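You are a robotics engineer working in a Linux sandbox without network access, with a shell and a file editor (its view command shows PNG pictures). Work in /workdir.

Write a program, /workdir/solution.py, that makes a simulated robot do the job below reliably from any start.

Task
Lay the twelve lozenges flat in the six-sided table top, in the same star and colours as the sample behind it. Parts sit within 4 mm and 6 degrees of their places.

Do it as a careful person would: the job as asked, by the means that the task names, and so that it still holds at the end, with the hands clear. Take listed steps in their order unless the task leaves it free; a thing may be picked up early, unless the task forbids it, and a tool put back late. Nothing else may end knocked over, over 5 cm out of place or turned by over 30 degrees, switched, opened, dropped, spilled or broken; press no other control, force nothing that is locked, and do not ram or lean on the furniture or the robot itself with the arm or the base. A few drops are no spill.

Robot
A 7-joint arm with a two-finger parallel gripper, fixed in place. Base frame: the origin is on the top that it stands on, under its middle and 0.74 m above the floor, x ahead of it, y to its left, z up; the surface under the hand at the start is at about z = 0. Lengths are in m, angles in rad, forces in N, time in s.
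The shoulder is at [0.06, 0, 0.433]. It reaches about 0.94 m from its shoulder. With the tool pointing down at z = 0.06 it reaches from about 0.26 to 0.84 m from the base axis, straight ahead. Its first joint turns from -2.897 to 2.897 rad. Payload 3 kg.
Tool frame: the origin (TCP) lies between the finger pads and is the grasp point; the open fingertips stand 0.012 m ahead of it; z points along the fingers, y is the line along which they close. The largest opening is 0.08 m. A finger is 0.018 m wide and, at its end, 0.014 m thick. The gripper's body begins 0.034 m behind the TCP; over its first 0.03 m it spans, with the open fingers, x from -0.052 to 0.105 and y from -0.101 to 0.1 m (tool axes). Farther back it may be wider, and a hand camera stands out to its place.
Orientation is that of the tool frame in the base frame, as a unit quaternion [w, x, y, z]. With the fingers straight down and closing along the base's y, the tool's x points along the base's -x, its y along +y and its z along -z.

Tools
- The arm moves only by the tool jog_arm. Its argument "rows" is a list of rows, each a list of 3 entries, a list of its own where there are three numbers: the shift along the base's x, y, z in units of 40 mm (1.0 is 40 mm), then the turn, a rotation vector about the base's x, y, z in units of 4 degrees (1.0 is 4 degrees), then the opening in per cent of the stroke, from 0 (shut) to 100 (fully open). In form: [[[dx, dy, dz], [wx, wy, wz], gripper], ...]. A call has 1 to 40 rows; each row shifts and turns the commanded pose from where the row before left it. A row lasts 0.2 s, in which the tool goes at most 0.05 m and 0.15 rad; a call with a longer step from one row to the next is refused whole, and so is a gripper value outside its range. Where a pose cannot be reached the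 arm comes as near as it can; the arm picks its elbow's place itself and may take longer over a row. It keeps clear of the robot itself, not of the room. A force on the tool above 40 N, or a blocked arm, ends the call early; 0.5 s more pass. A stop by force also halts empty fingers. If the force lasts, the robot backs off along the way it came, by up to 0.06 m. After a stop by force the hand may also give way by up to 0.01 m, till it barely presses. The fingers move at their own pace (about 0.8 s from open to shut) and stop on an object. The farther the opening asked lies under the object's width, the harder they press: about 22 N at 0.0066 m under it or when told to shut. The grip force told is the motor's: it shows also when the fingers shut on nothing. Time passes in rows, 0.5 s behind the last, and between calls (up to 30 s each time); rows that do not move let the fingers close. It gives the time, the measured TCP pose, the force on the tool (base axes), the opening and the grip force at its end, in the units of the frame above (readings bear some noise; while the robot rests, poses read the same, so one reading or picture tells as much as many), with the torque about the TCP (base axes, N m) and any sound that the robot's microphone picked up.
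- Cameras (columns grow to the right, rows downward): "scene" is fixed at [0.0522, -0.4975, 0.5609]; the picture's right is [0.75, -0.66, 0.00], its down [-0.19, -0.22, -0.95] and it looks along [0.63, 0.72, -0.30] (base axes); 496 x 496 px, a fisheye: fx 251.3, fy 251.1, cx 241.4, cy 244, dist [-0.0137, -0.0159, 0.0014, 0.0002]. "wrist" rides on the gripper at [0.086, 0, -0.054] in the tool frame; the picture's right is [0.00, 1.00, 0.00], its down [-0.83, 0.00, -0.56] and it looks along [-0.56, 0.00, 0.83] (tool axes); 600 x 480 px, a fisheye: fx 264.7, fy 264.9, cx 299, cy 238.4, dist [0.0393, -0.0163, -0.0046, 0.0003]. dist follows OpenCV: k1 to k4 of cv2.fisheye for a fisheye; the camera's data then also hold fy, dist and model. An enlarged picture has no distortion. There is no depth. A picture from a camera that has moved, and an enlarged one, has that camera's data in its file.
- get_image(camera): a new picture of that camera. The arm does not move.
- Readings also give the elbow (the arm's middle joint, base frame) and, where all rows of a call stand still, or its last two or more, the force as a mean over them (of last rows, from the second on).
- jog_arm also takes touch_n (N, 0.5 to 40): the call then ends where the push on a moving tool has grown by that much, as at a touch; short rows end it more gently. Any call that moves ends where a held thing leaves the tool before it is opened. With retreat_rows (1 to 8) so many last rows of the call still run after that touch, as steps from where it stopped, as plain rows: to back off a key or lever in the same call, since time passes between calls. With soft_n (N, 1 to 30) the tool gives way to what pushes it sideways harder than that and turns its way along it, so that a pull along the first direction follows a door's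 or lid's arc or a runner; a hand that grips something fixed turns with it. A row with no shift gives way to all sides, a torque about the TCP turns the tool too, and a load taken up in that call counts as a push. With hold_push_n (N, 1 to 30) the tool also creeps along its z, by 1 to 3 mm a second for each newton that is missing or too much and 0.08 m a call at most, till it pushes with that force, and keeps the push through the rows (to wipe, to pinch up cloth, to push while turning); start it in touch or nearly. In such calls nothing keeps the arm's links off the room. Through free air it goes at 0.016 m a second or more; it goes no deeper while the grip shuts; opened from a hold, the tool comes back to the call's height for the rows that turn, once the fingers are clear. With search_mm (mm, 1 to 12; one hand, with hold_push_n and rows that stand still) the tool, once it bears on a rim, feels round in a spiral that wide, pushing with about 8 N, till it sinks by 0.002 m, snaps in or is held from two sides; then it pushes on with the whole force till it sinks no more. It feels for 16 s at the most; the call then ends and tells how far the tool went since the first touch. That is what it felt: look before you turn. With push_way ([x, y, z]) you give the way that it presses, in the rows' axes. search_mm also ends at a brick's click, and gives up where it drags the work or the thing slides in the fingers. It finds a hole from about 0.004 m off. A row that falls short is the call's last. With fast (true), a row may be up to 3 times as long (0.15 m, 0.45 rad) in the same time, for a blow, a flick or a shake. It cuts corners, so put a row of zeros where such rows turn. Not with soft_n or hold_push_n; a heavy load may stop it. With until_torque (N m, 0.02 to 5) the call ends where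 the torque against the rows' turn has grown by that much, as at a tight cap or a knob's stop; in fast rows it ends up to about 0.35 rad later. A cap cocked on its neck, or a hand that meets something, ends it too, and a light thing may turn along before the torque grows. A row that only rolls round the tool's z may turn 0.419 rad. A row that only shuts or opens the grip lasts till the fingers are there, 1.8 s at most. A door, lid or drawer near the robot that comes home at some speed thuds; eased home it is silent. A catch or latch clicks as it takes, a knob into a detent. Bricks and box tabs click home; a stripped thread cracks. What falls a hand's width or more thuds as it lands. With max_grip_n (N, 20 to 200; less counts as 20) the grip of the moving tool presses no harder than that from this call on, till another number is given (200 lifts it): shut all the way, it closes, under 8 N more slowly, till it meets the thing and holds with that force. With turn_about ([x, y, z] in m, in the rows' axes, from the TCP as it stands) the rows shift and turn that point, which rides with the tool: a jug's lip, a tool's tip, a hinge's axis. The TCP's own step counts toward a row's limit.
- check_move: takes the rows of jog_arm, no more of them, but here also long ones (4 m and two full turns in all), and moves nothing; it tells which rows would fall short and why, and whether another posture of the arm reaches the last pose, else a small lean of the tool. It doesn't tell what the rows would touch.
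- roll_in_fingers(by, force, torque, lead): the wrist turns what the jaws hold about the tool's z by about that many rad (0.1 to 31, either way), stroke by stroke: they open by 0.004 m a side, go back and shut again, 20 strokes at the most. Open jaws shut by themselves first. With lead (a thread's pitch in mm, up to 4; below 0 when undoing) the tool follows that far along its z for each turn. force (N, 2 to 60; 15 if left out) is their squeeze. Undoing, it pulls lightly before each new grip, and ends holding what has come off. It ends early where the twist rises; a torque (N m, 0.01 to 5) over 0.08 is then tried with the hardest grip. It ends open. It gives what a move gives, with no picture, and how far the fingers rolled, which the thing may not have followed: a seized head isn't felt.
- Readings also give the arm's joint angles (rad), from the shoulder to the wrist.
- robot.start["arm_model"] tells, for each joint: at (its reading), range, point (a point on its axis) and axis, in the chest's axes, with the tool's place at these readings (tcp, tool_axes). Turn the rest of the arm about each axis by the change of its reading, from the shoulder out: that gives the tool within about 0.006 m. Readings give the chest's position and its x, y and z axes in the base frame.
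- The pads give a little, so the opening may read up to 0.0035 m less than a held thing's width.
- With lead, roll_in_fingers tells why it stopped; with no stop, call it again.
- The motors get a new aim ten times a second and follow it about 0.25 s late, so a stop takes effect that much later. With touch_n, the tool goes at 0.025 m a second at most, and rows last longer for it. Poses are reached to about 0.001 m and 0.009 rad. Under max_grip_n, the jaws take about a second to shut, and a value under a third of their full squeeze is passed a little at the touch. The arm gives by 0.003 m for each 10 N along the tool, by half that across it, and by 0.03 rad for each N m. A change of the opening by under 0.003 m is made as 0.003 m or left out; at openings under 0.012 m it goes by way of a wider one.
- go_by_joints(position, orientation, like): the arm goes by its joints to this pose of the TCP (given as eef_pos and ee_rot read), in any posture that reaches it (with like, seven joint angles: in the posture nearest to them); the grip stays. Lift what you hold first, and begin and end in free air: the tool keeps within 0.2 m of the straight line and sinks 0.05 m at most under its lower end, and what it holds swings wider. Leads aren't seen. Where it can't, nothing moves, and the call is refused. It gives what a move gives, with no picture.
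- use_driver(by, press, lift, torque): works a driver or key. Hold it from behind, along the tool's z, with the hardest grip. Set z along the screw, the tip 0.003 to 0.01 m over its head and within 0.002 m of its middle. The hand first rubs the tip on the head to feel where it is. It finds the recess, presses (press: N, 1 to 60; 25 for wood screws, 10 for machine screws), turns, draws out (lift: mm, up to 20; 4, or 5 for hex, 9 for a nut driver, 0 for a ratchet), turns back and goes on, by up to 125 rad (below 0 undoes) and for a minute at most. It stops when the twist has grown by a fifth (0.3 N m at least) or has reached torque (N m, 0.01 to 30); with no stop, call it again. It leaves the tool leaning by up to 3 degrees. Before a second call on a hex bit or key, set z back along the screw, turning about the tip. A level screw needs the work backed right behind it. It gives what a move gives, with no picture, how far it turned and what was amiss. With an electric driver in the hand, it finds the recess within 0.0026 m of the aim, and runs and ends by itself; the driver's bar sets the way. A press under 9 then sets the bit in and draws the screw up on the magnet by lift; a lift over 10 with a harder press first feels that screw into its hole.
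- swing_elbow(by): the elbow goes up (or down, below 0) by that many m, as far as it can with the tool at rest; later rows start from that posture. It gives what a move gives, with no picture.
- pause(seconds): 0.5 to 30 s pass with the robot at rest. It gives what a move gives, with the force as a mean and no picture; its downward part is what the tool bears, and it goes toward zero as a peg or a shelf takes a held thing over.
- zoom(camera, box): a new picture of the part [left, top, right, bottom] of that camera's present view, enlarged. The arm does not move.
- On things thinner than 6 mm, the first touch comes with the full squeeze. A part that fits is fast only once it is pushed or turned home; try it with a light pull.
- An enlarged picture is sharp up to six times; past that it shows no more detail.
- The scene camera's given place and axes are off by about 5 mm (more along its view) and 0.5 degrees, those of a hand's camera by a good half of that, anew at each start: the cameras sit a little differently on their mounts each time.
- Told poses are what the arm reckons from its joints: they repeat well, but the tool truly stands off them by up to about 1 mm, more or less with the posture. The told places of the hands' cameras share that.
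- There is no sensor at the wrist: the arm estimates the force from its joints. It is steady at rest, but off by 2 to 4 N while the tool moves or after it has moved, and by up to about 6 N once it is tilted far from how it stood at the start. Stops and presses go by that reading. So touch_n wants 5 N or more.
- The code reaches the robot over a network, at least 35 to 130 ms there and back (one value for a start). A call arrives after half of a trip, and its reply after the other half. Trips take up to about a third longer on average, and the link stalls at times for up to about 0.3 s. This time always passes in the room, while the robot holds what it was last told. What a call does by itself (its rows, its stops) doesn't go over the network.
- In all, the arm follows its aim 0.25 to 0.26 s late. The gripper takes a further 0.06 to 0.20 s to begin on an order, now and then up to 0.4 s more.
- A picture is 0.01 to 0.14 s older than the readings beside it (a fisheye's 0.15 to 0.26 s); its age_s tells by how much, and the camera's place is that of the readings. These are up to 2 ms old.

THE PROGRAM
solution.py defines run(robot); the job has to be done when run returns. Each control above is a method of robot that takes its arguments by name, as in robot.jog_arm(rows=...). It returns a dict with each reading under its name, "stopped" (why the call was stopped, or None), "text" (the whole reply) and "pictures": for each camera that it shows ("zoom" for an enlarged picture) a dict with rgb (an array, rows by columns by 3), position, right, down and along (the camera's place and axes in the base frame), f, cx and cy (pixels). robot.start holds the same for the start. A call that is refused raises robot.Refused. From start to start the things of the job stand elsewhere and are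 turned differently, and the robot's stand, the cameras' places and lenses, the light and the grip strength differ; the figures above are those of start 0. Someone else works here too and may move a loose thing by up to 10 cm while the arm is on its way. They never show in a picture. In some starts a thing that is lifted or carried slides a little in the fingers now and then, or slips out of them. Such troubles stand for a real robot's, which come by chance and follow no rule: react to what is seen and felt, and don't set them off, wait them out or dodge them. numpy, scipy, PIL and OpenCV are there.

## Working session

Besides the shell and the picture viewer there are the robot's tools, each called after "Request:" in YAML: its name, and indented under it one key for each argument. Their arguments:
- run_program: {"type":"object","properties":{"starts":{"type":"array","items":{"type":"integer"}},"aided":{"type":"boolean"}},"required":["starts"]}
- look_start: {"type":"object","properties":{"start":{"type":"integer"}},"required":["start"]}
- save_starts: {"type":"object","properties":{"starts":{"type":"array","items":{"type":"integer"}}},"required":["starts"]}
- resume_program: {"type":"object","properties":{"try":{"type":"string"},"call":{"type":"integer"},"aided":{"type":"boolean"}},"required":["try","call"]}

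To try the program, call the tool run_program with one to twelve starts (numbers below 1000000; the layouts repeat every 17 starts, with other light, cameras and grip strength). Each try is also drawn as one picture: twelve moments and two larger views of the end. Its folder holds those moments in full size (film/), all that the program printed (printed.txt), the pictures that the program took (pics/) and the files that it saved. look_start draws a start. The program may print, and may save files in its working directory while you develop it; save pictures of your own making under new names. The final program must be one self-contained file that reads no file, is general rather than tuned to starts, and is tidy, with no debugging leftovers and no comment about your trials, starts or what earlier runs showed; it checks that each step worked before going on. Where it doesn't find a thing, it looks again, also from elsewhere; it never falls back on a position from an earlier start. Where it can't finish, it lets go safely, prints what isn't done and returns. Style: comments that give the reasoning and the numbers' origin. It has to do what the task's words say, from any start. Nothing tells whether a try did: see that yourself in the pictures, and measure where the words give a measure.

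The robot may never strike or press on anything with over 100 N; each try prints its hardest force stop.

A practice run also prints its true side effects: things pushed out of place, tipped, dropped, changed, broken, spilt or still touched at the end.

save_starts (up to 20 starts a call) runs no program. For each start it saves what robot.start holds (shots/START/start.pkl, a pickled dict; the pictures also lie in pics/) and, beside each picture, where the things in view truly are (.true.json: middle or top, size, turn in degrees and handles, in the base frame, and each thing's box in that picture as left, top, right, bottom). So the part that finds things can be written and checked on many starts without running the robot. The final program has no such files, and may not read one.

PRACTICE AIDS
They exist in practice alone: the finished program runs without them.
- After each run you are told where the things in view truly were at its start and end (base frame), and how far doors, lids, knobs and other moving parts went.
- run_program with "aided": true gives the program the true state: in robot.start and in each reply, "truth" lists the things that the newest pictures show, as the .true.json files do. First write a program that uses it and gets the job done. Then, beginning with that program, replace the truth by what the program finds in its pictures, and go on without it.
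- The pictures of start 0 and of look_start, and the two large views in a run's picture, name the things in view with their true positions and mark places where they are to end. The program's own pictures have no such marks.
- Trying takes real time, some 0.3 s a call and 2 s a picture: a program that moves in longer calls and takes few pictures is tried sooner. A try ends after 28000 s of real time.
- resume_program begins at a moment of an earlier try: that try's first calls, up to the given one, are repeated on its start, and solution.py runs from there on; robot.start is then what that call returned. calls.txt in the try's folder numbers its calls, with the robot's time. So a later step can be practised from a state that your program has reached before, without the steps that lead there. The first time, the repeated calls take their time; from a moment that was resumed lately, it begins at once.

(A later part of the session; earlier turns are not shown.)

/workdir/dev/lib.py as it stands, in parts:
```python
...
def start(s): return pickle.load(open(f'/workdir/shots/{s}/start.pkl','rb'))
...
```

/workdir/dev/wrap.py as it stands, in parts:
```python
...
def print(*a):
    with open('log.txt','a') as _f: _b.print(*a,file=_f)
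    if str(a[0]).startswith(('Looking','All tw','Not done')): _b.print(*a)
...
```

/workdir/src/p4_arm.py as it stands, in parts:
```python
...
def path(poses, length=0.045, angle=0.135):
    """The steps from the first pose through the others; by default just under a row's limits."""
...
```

View /workdir/runs/032_start26/film.png

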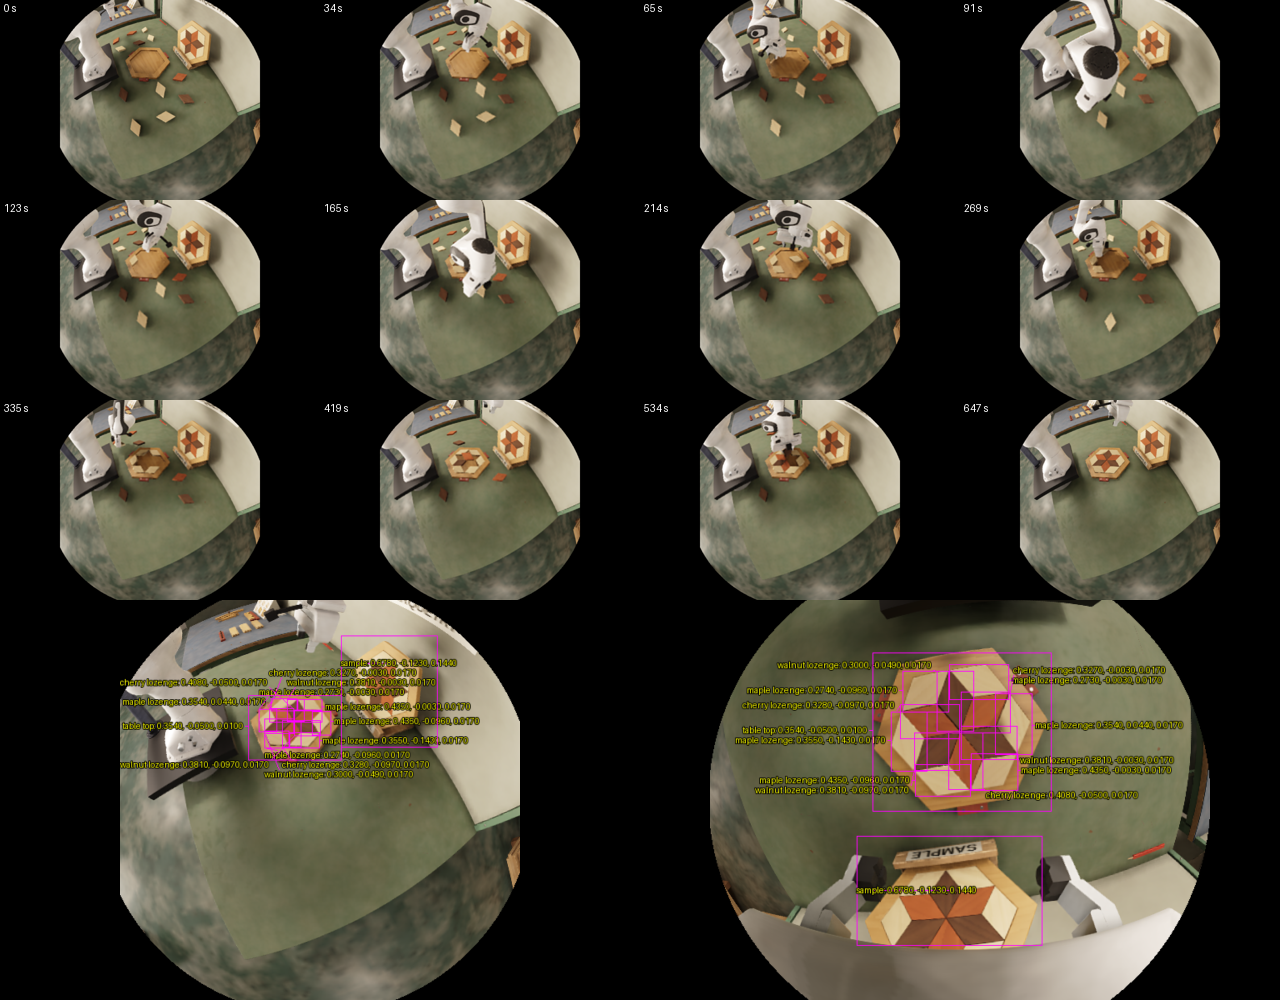

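```bash
cd /workdir; for s in 25 26 27; do echo "== $s"; cut -d' ' -f4- runs/032_start$s/calls.txt | sort | uniq -c; ls runs/032_start$s/pics | wc -l; ls runs/032_start$s/pics | head -5; done
python - <<'E'
for s in (25,26,27):
    C=[l.split() for l in open(f'/workdir/runs/032_start{s}/calls.txt') if l[0].isdigit()]
    t=''.join({'jog_arm':'j','get_image':'P','check_move':'c'}.get(c[3],'s') for c in C)
    import re
    print(s,[(m.start()+1,C[m.start()][1],t[max(0,m.start()-16):m.start()]) for m in re.finditer('(jP){6,}',t)])
E
```

```text
== 25
     91 check_move
    103 get_image
    216 jog_arm
      5 swing_elbow
210
000_scene.json
000_scene.png
000_wrist.json
000_wrist.png
005_wrist.json
== 26
    112 check_move
    129 get_image
    252 jog_arm
      6 swing_elbow
262
000_scene.json
000_scene.png
000_wrist.json
000_wrist.png
005_wrist.json
== 27
    105 check_move
    115 get_image
    233 jog_arm
      8 swing_elbow
234
000_scene.json
000_scene.png
000_wrist.json
000_wrist.png
005_wrist.json
25 [(3, '6.0', 'jj'), (226, '272.5', 'cccjPjjjjPcjjcjj'), (386, '491.7', 'jPcjPjPjjjjjPcjj')]
26 [(3, '5.3', 'jj'), (70, '95.0', 'ccjPjjjjPcjjcjsj'), (134, '183.0', 'cccjPjjjjPcjjcjj'), (309, '400.4', 'cccjPjjjjPcjjcjj'), (471, '601.1', 'jPcjPjPjjjjjPcjj')]
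27 [(3, '5.1', 'jj'), (338, '379.0', 'jjPcccjPjjjjjcjj'), (379, '438.7', 'PccccjPjjjjjcjsj'), (432, '511.8', 'PscjPjPjjjjjPcjj')]
```

```bash
cd /workdir; cmp solution.py /tmp/v/final_v1.py && cat > solution.py <<'E'
def run(robot):
    s = robot.start
    print("STOP:", s.get("stopped"), "| pos", s.get("eef_pos"), "width", s.get("width"), "force", s.get("contact_force"))
E
```

```text
(no output)
```

Request:
resume_program:
  try: "032_start25"
  call: 221

```text
start 25: the program ran to its end; ended at 265 s after 0 calls; force stops 0; side effects: none; picture: runs/033_start25/film.png
truly, at the start (base frame, m): maple lozenge middle [0.241, 0.349, 0.009], turned -75.0 degrees; maple lozenge middle [0.351, -0.148, 0.009], turned -18.0 degrees; maple lozenge middle [0.584, 0.475, 0.009], turned 161.0 degrees; maple lozenge middle [0.208, -0.318, 0.009], turned -130.0 degrees; maple lozenge middle [0.508, 0.342, 0.009], turned -113.0 degrees; maple lozenge middle [0.344, -0.256, 0.009], turned 5.0 degrees; walnut lozenge middle [0.358, 0.349, 0.009], turned -30.0 degrees; cherry lozenge middle [0.455, -0.17, 0.009], turned -93.0 degrees; walnut lozenge middle [0.191, -0.163, 0.009], turned -77.0 degrees; cherry lozenge middle [0.403, 0.507, 0.009], turned -66.0 degrees; walnut lozenge middle [0.449, -0.313, 0.009], turned -89.0 degrees; cherry lozenge middle [0.239, 0.492, 0.009], turned -121.0 degrees; sample middle [0.629, 0.035, 0.144], turned -99.0 degrees; table top middle [0.355, 0.1, 0.01], turned -90.0 degrees
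truly, at the end (base frame, m): maple lozenge middle [0.354, 0.007, 0.017], turned -180.0 degrees; maple lozenge middle [0.434, 0.147, 0.017], turned -60.0 degrees; maple lozenge middle [0.353, 0.193, 0.017], turned 179.0 degrees; maple lozenge middle [0.273, 0.053, 0.017], turned -60.0 degrees; maple lozenge middle [0.273, 0.147, 0.017], turned -120.0 degrees; maple lozenge middle [0.434, 0.053, 0.017], turned 61.0 degrees; walnut lozenge middle [0.358, 0.349, 0.009], turned -30.0 degrees; cherry lozenge middle [0.455, -0.17, 0.009], turned -93.0 degrees; walnut lozenge middle [0.191, -0.163, 0.009], turned -77.0 degrees; cherry lozenge middle [0.327, 0.054, 0.017], turned -120.0 degrees; walnut lozenge middle [0.3, 0.1, 0.017], turned 0.0 degrees; cherry lozenge middle [0.34, 0.219, 0.033], turned 161.0 degrees; table top middle [0.354, 0.1, 0.01], turned -90.0 degrees; sample middle [0.629, 0.035, 0.144], turned -99.0 degrees
STOP: stopped in row 18: the held thing left the tool; the commanded pose is now the measured one | pos [0.3507, 0.1955, 0.0703] width 0.0121 force [-1.4, -0.3, 0.5]
```

Request:
resume_program:
  try: "032_start26"
  call: 64

```text
start 26: the program ran to its end; ended at 88 s after 0 calls; force stops 0; side effects: none; picture: runs/034_start26/film.png
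truly, at the start (base frame, m): maple lozenge middle [0.213, 0.195, 0.009], turned -39.0 degrees; maple lozenge middle [0.344, -0.287, 0.009], turned -97.0 degrees; maple lozenge middle [0.494, 0.365, 0.009], turned -119.0 degrees; maple lozenge middle [0.125, -0.431, 0.009], turned -93.0 degrees; maple lozenge middle [0.49, 0.201, 0.009], turned -93.0 degrees; maple lozenge middle [0.3, -0.445, 0.009], turned -26.0 degrees; walnut lozenge middle [0.375, 0.182, 0.009], turned -28.0 degrees; cherry lozenge middle [0.496, -0.26, 0.009], turned 175.0 degrees; walnut lozenge middle [0.129, -0.219, 0.009], turned -93.0 degrees; cherry lozenge middle [0.365, 0.381, 0.009], turned 5.0 degrees; walnut lozenge middle [0.457, -0.405, 0.009], turned -51.0 degrees; cherry lozenge middle [0.199, 0.346, 0.009], turned -134.0 degrees
truly, at the end (base frame, m): maple lozenge middle [0.213, 0.195, 0.009], turned -39.0 degrees; maple lozenge middle [0.344, -0.287, 0.009], turned -97.0 degrees; maple lozenge middle [0.177, -0.404, 0.009], turned -96.0 degrees; walnut lozenge middle [0.375, 0.182, 0.009], turned -28.0 degrees; cherry lozenge middle [0.496, -0.26, 0.009], turned 175.0 degrees; walnut lozenge middle [0.129, -0.219, 0.009], turned -93.0 degrees; cherry lozenge middle [0.365, 0.381, 0.009], turned 5.0 degrees; walnut lozenge middle [0.457, -0.405, 0.009], turned -51.0 degrees; cherry lozenge middle [0.199, 0.346, 0.009], turned -134.0 degrees; table top middle [0.354, -0.05, 0.01], turned -90.0 degrees
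STOP: stopped in row 5: the held thing left the tool; the commanded pose is now the measured one | pos [0.2361, -0.3533, 0.0697] width 0.0 force [-1.2, 0.0, 1.5]
```

Request:
resume_program:
  try: "032_start26"
  call: 129

```text
start 26: the program ran to its end; ended at 168 s after 0 calls; force stops 0; side effects: none; picture: runs/035_start26/film.png
truly, at the start (base frame, m): maple lozenge middle [0.213, 0.195, 0.009], turned -39.0 degrees; maple lozenge middle [0.344, -0.287, 0.009], turned -97.0 degrees; maple lozenge middle [0.494, 0.365, 0.009], turned -119.0 degrees; maple lozenge middle [0.125, -0.431, 0.009], turned -93.0 degrees; maple lozenge middle [0.49, 0.201, 0.009], turned -93.0 degrees; maple lozenge middle [0.3, -0.445, 0.009], turned -26.0 degrees; walnut lozenge middle [0.375, 0.182, 0.009], turned -28.0 degrees; cherry lozenge middle [0.496, -0.26, 0.009], turned 175.0 degrees; walnut lozenge middle [0.129, -0.219, 0.009], turned -93.0 degrees; cherry lozenge middle [0.365, 0.381, 0.009], turned 5.0 degrees; walnut lozenge middle [0.457, -0.405, 0.009], turned -51.0 degrees; cherry lozenge middle [0.199, 0.346, 0.009], turned -134.0 degrees
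truly, at the end (base frame, m): maple lozenge middle [0.213, 0.195, 0.009], turned -39.0 degrees; maple lozenge middle [0.344, -0.287, 0.009], turned -97.0 degrees; maple lozenge middle [0.278, -0.094, 0.017], turned -60.0 degrees; maple lozenge middle [0.49, 0.201, 0.009], turned -93.0 degrees; maple lozenge middle [0.273, -0.003, 0.017], turned 60.0 degrees; walnut lozenge middle [0.375, 0.182, 0.009], turned -28.0 degrees; cherry lozenge middle [0.496, -0.26, 0.009], turned 175.0 degrees; walnut lozenge middle [0.129, -0.219, 0.009], turned -93.0 degrees; walnut lozenge middle [0.457, -0.405, 0.009], turned -51.0 degrees; cherry lozenge middle [0.199, 0.346, 0.009], turned -134.0 degrees; table top middle [0.354, -0.05, 0.01], turned -90.0 degrees; sample middle [0.678, -0.123, 0.144], turned -90.0 degrees
STOP: None | pos [0.3863, -0.0038, 0.182] width 0.0 force [-2.5, 1.4, 1.1]
```

Request:
resume_program:
  try: "032_start26"
  call: 304

```text
start 26: the program ran to its end; ended at 384 s after 0 calls; force stops 0; side effects: none; picture: runs/036_start26/film.png
truly, at the start (base frame, m): maple lozenge middle [0.213, 0.195, 0.009], turned -39.0 degrees; maple lozenge middle [0.344, -0.287, 0.009], turned -97.0 degrees; maple lozenge middle [0.494, 0.365, 0.009], turned -119.0 degrees; maple lozenge middle [0.125, -0.431, 0.009], turned -93.0 degrees; maple lozenge middle [0.49, 0.201, 0.009], turned -93.0 degrees; maple lozenge middle [0.3, -0.445, 0.009], turned -26.0 degrees; walnut lozenge middle [0.375, 0.182, 0.009], turned -28.0 degrees; cherry lozenge middle [0.496, -0.26, 0.009], turned 175.0 degrees; walnut lozenge middle [0.129, -0.219, 0.009], turned -93.0 degrees; cherry lozenge middle [0.365, 0.381, 0.009], turned 5.0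 degrees; walnut lozenge middle [0.457, -0.405, 0.009], turned -51.0 degrees; cherry lozenge middle [0.199, 0.346, 0.009], turned -134.0 degrees
truly, at the end (base frame, m): maple lozenge middle [0.213, 0.195, 0.009], turned -39.0 degrees; maple lozenge middle [0.344, -0.287, 0.009], turned -97.0 degrees; maple lozenge middle [0.494, 0.365, 0.009], turned -119.0 degrees; maple lozenge middle [0.278, -0.094, 0.017], turned -60.0 degrees; maple lozenge middle [0.49, 0.201, 0.009], turned -93.0 degrees; maple lozenge middle [0.273, -0.003, 0.017], turned 60.0 degrees; walnut lozenge middle [0.375, 0.182, 0.009], turned -28.0 degrees; cherry lozenge middle [0.496, -0.26, 0.009], turned 175.0 degrees; walnut lozenge middle [0.129, -0.219, 0.009], turned -93.0 degrees; cherry lozenge middle [0.365, 0.381, 0.009], turned 5.0 degrees; walnut lozenge middle [0.457, -0.405, 0.009], turned -51.0 degrees; cherry lozenge middle [0.199, 0.346, 0.009], turned -134.0 degrees; table top middle [0.354, -0.05, 0.01], turned -90.0 degrees; sample middle [0.678, -0.123, 0.144], turned -90.0 degrees
STOP: None | pos [0.4018, -0.0255, 0.285] width 0.0 force [-1.1, 0.4, 1.9]
```

Request:
resume_program:
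  try: "032_start27"
  call: 333

```text
start 27: the program ran to its end; ended at 373 s after 0 calls; force stops 0; side effects: none; picture: runs/037_start27/film.png
truly, at the start (base frame, m): maple lozenge middle [0.184, 0.396, 0.009], turned -80.0 degrees; maple lozenge middle [0.35, -0.1, 0.009], turned -25.0 degrees; maple lozenge middle [0.52, 0.566, 0.009], turned -113.0 degrees; maple lozenge middle [0.215, -0.26, 0.009], turned -98.0 degrees; maple lozenge middle [0.569, 0.338, 0.009], turned -125.0 degrees; maple lozenge middle [0.325, -0.257, 0.009], turned -3.0 degrees; walnut lozenge middle [0.341, 0.389, 0.009], turned -6.0 degrees; cherry lozenge middle [0.48, -0.091, 0.009], turned -82.0 degrees; walnut lozenge middle [0.193, -0.102, 0.009], turned -120.0 degrees; cherry lozenge middle [0.348, 0.497, 0.009], turned 3.0 degrees; walnut lozenge middle [0.562, -0.236, 0.009], turned -108.0 degrees; cherry lozenge middle [0.183, 0.525, 0.009], turned -92.0 degrees; sample middle [0.664, 0.035, 0.144], turned -100.0 degrees; table top middle [0.355, 0.15, 0.01], turned -90.0 degrees
truly, at the end (base frame, m): maple lozenge middle [0.274, 0.196, 0.017], turned -120.0 degrees; maple lozenge middle [0.354, 0.057, 0.017], turned 0.0 degrees; maple lozenge middle [0.354, 0.243, 0.017], turned 180.0 degrees; maple lozenge middle [0.274, 0.103, 0.017], turned -60.0 degrees; maple lozenge middle [0.436, 0.103, 0.017], turned -120.0 degrees; maple lozenge middle [0.435, 0.195, 0.017], turned 120.0 degrees; walnut lozenge middle [0.3, 0.15, 0.017], turned 1.0 degrees; cherry lozenge middle [0.408, 0.149, 0.017], turned -180.0 degrees; walnut lozenge middle [0.181, 0.46, 0.009], turned -70.0 degrees; cherry lozenge middle [0.328, 0.197, 0.017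], turned -60.0 degrees; walnut lozenge middle [0.381, 0.103, 0.017], turned -60.0 degrees; cherry lozenge middle [0.328, 0.103, 0.017], turned -121.0 degrees; table top middle [0.354, 0.15, 0.01], turned -90.0 degrees
STOP: stopped in row 3: the held thing left the tool; the commanded pose is now the measured one | pos [0.1818, 0.4583, 0.0704] width 0.0312 force [0.8, 0.5, 1.1]
```

Request:
resume_program:
  try: "032_start27"
  call: 373

```text
start 27: the program ran to its end; ended at 432 s after 0 calls; force stops 0; side effects: wp walnut8 is still touched; picture: runs/038_start27/film.png
truly, at the start (base frame, m): maple lozenge middle [0.184, 0.396, 0.009], turned -80.0 degrees; maple lozenge middle [0.35, -0.1, 0.009], turned -25.0 degrees; maple lozenge middle [0.52, 0.566, 0.009], turned -113.0 degrees; maple lozenge middle [0.215, -0.26, 0.009], turned -98.0 degrees; maple lozenge middle [0.569, 0.338, 0.009], turned -125.0 degrees; maple lozenge middle [0.325, -0.257, 0.009], turned -3.0 degrees; walnut lozenge middle [0.341, 0.389, 0.009], turned -6.0 degrees; cherry lozenge middle [0.48, -0.091, 0.009], turned -82.0 degrees; walnut lozenge middle [0.193, -0.102, 0.009], turned -120.0 degrees; cherry lozenge middle [0.348, 0.497, 0.009], turned 3.0 degrees; walnut lozenge middle [0.562, -0.236, 0.009], turned -108.0 degrees; cherry lozenge middle [0.183, 0.525, 0.009], turned -92.0 degrees; sample middle [0.664, 0.035, 0.144], turned -100.0 degrees; table top middle [0.355, 0.15, 0.01], turned -90.0 degrees
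truly, at the end (base frame, m): maple lozenge middle [0.274, 0.196, 0.017], turned -120.0 degrees; maple lozenge middle [0.354, 0.057, 0.017], turned 0.0 degrees; maple lozenge middle [0.354, 0.243, 0.017], turned 180.0 degrees; maple lozenge middle [0.274, 0.103, 0.017], turned -60.0 degrees; maple lozenge middle [0.436, 0.103, 0.017], turned -120.0 degrees; maple lozenge middle [0.435, 0.195, 0.017], turned 120.0 degrees; walnut lozenge middle [0.3, 0.15, 0.017], turned 1.0 degrees; cherry lozenge middle [0.408, 0.149, 0.017], turned -180.0 degrees; walnut lozenge middle [0.181, 0.46, 0.06], turned -70.0 degrees; cherry lozenge middle [0.328, 0.197, 0.017], turned -60.0 degrees; walnut lozenge middle [0.381, 0.103, 0.017], turned -60.0 degrees; cherry lozenge middle [0.328, 0.103, 0.017], turned -121.0 degrees; table top middle [0.354, 0.15, 0.01], turned -90.0 degrees
STOP: None | pos [0.1809, 0.4571, 0.0697] width 0.0523 force [1.4, 1.9, 0.6]
```

```bash
cd /workdir; cp /tmp/v/final_v1.py solution.py; md5sum solution.py; cmp solution.py runs/032_start26/solution.py && echo "same file as the tested one"
```

```text
864a5653ef8f84c085be56d5135517d6  solution.py
same file as the tested one
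```

```bash
cd /workdir; python - <<'E'
import glob,cv2,numpy as np,os
def pics(s): return sorted(glob.glob(f'runs/032_start{s}/pics/*_wrist.png'))
def n(p): return int(os.path.basename(p)[:3])
def pick(s,cut,after):
    P=pics(s);b=[p for p in P if n(p)<=cut][-1];a=[p for p in P if n(p)>cut]
    return [b]+[a[i] for i in after]
rows=[]
for s,cut,after in ((26,129,(2,3,10)),(26,304,(2,3,10)),(27,373,(1,4,5))):
    ims=[]
    for p in pick(s,cut,after):
        im=cv2.resize(cv2.imread(p),(450,360),interpolation=cv2.INTER_AREA);cv2.putText(im,f'{s}:{n(p)}',(5,22),0,.7,(255,255,255),2);ims.append(im)
    rows.append(np.hstack(ims))
cv2.imwrite('/tmp/v/a.png',np.vstack(rows))
E
sed -n '125,135p;300,310p' runs/032_start26/calls.txt | tr '\n' ';'; md5sum solution.py
```

```text
125 171.2 s jog_arm;126 172.3 s jog_arm;127 172.4 s get_image;128 172.7 s check_move;129 175.4 s jog_arm;130 176.6 s jog_arm;131 176.7 s check_move;132 178.2 s jog_arm;133 180.0 s jog_arm;134 183.0 s jog_arm;135 183.1 s get_image;300 386.3 s jog_arm;301 387.5 s jog_arm;302 387.6 s get_image;303 387.9 s check_move;304 391.9 s jog_arm;305 393.1 s jog_arm;306 393.2 s check_move;307 395.4 s jog_arm;308 397.2 s jog_arm;309 400.4 s jog_arm;310 400.4 s get_image;864a5653ef8f84c085be56d5135517d6  solution.py
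```

View /tmp/v/a.png

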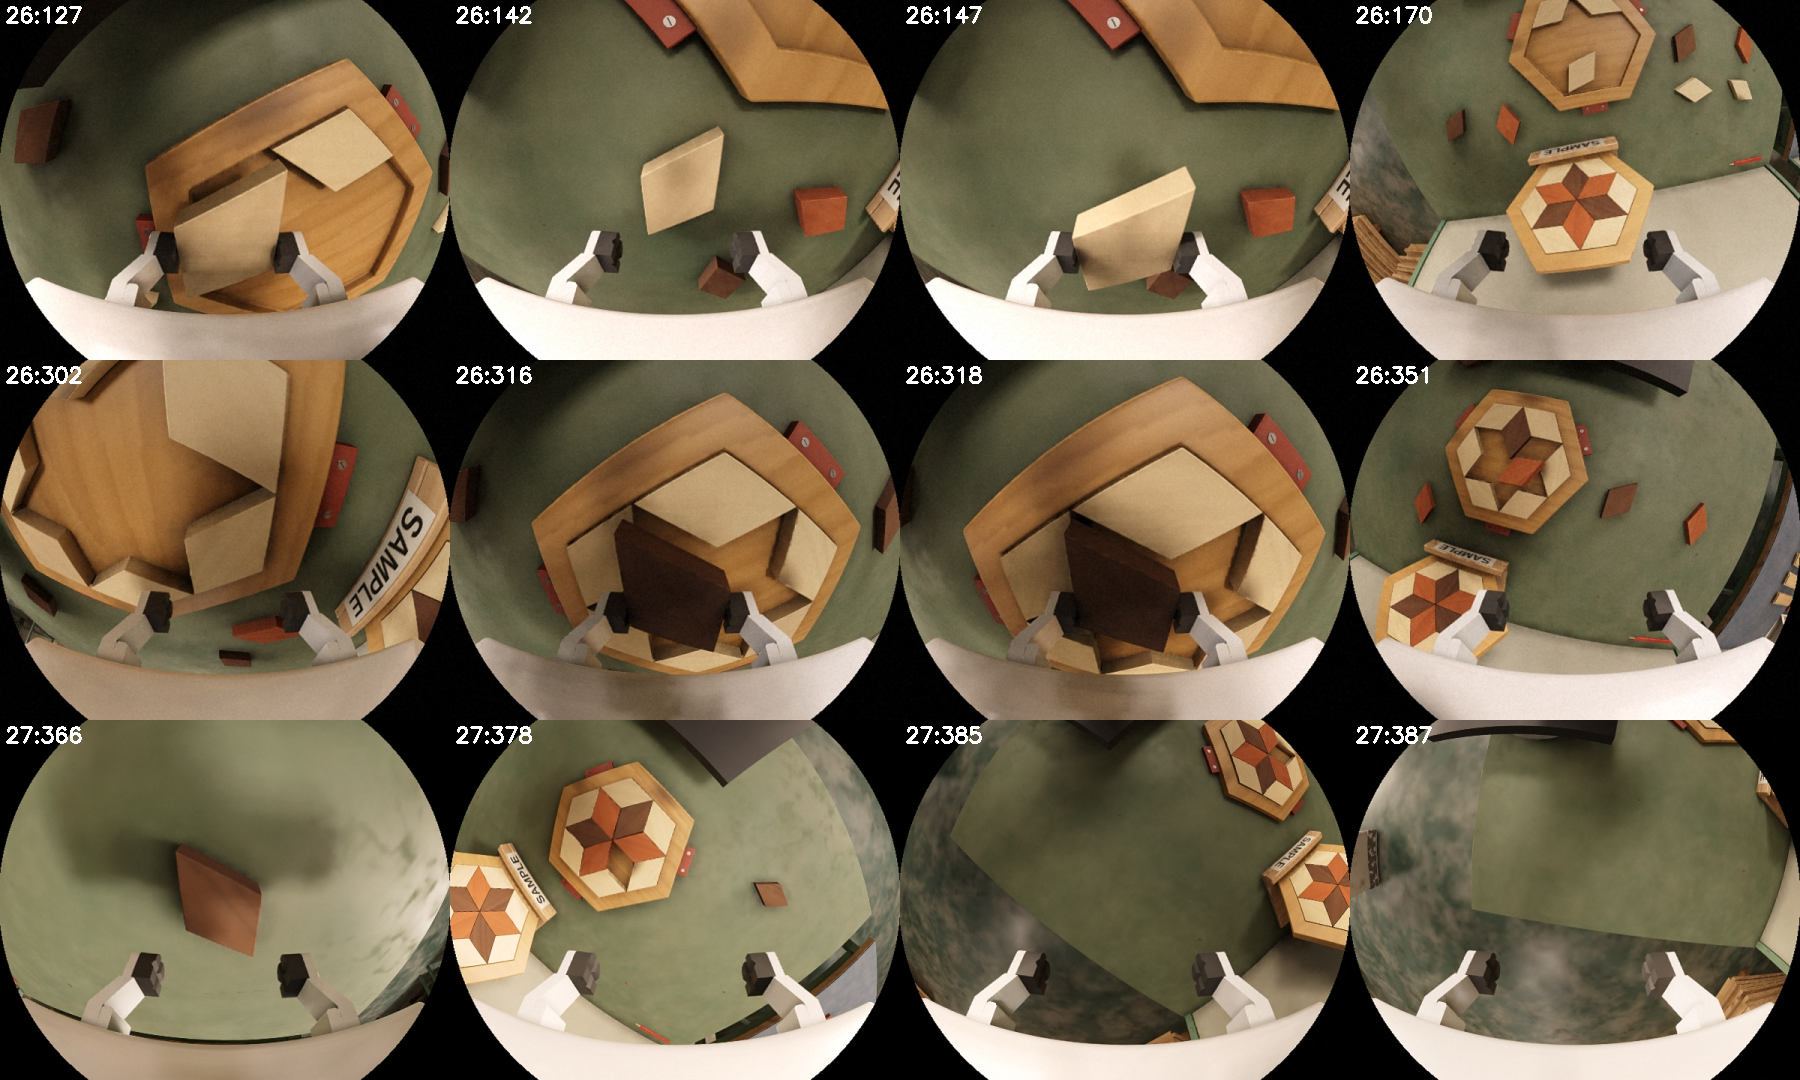

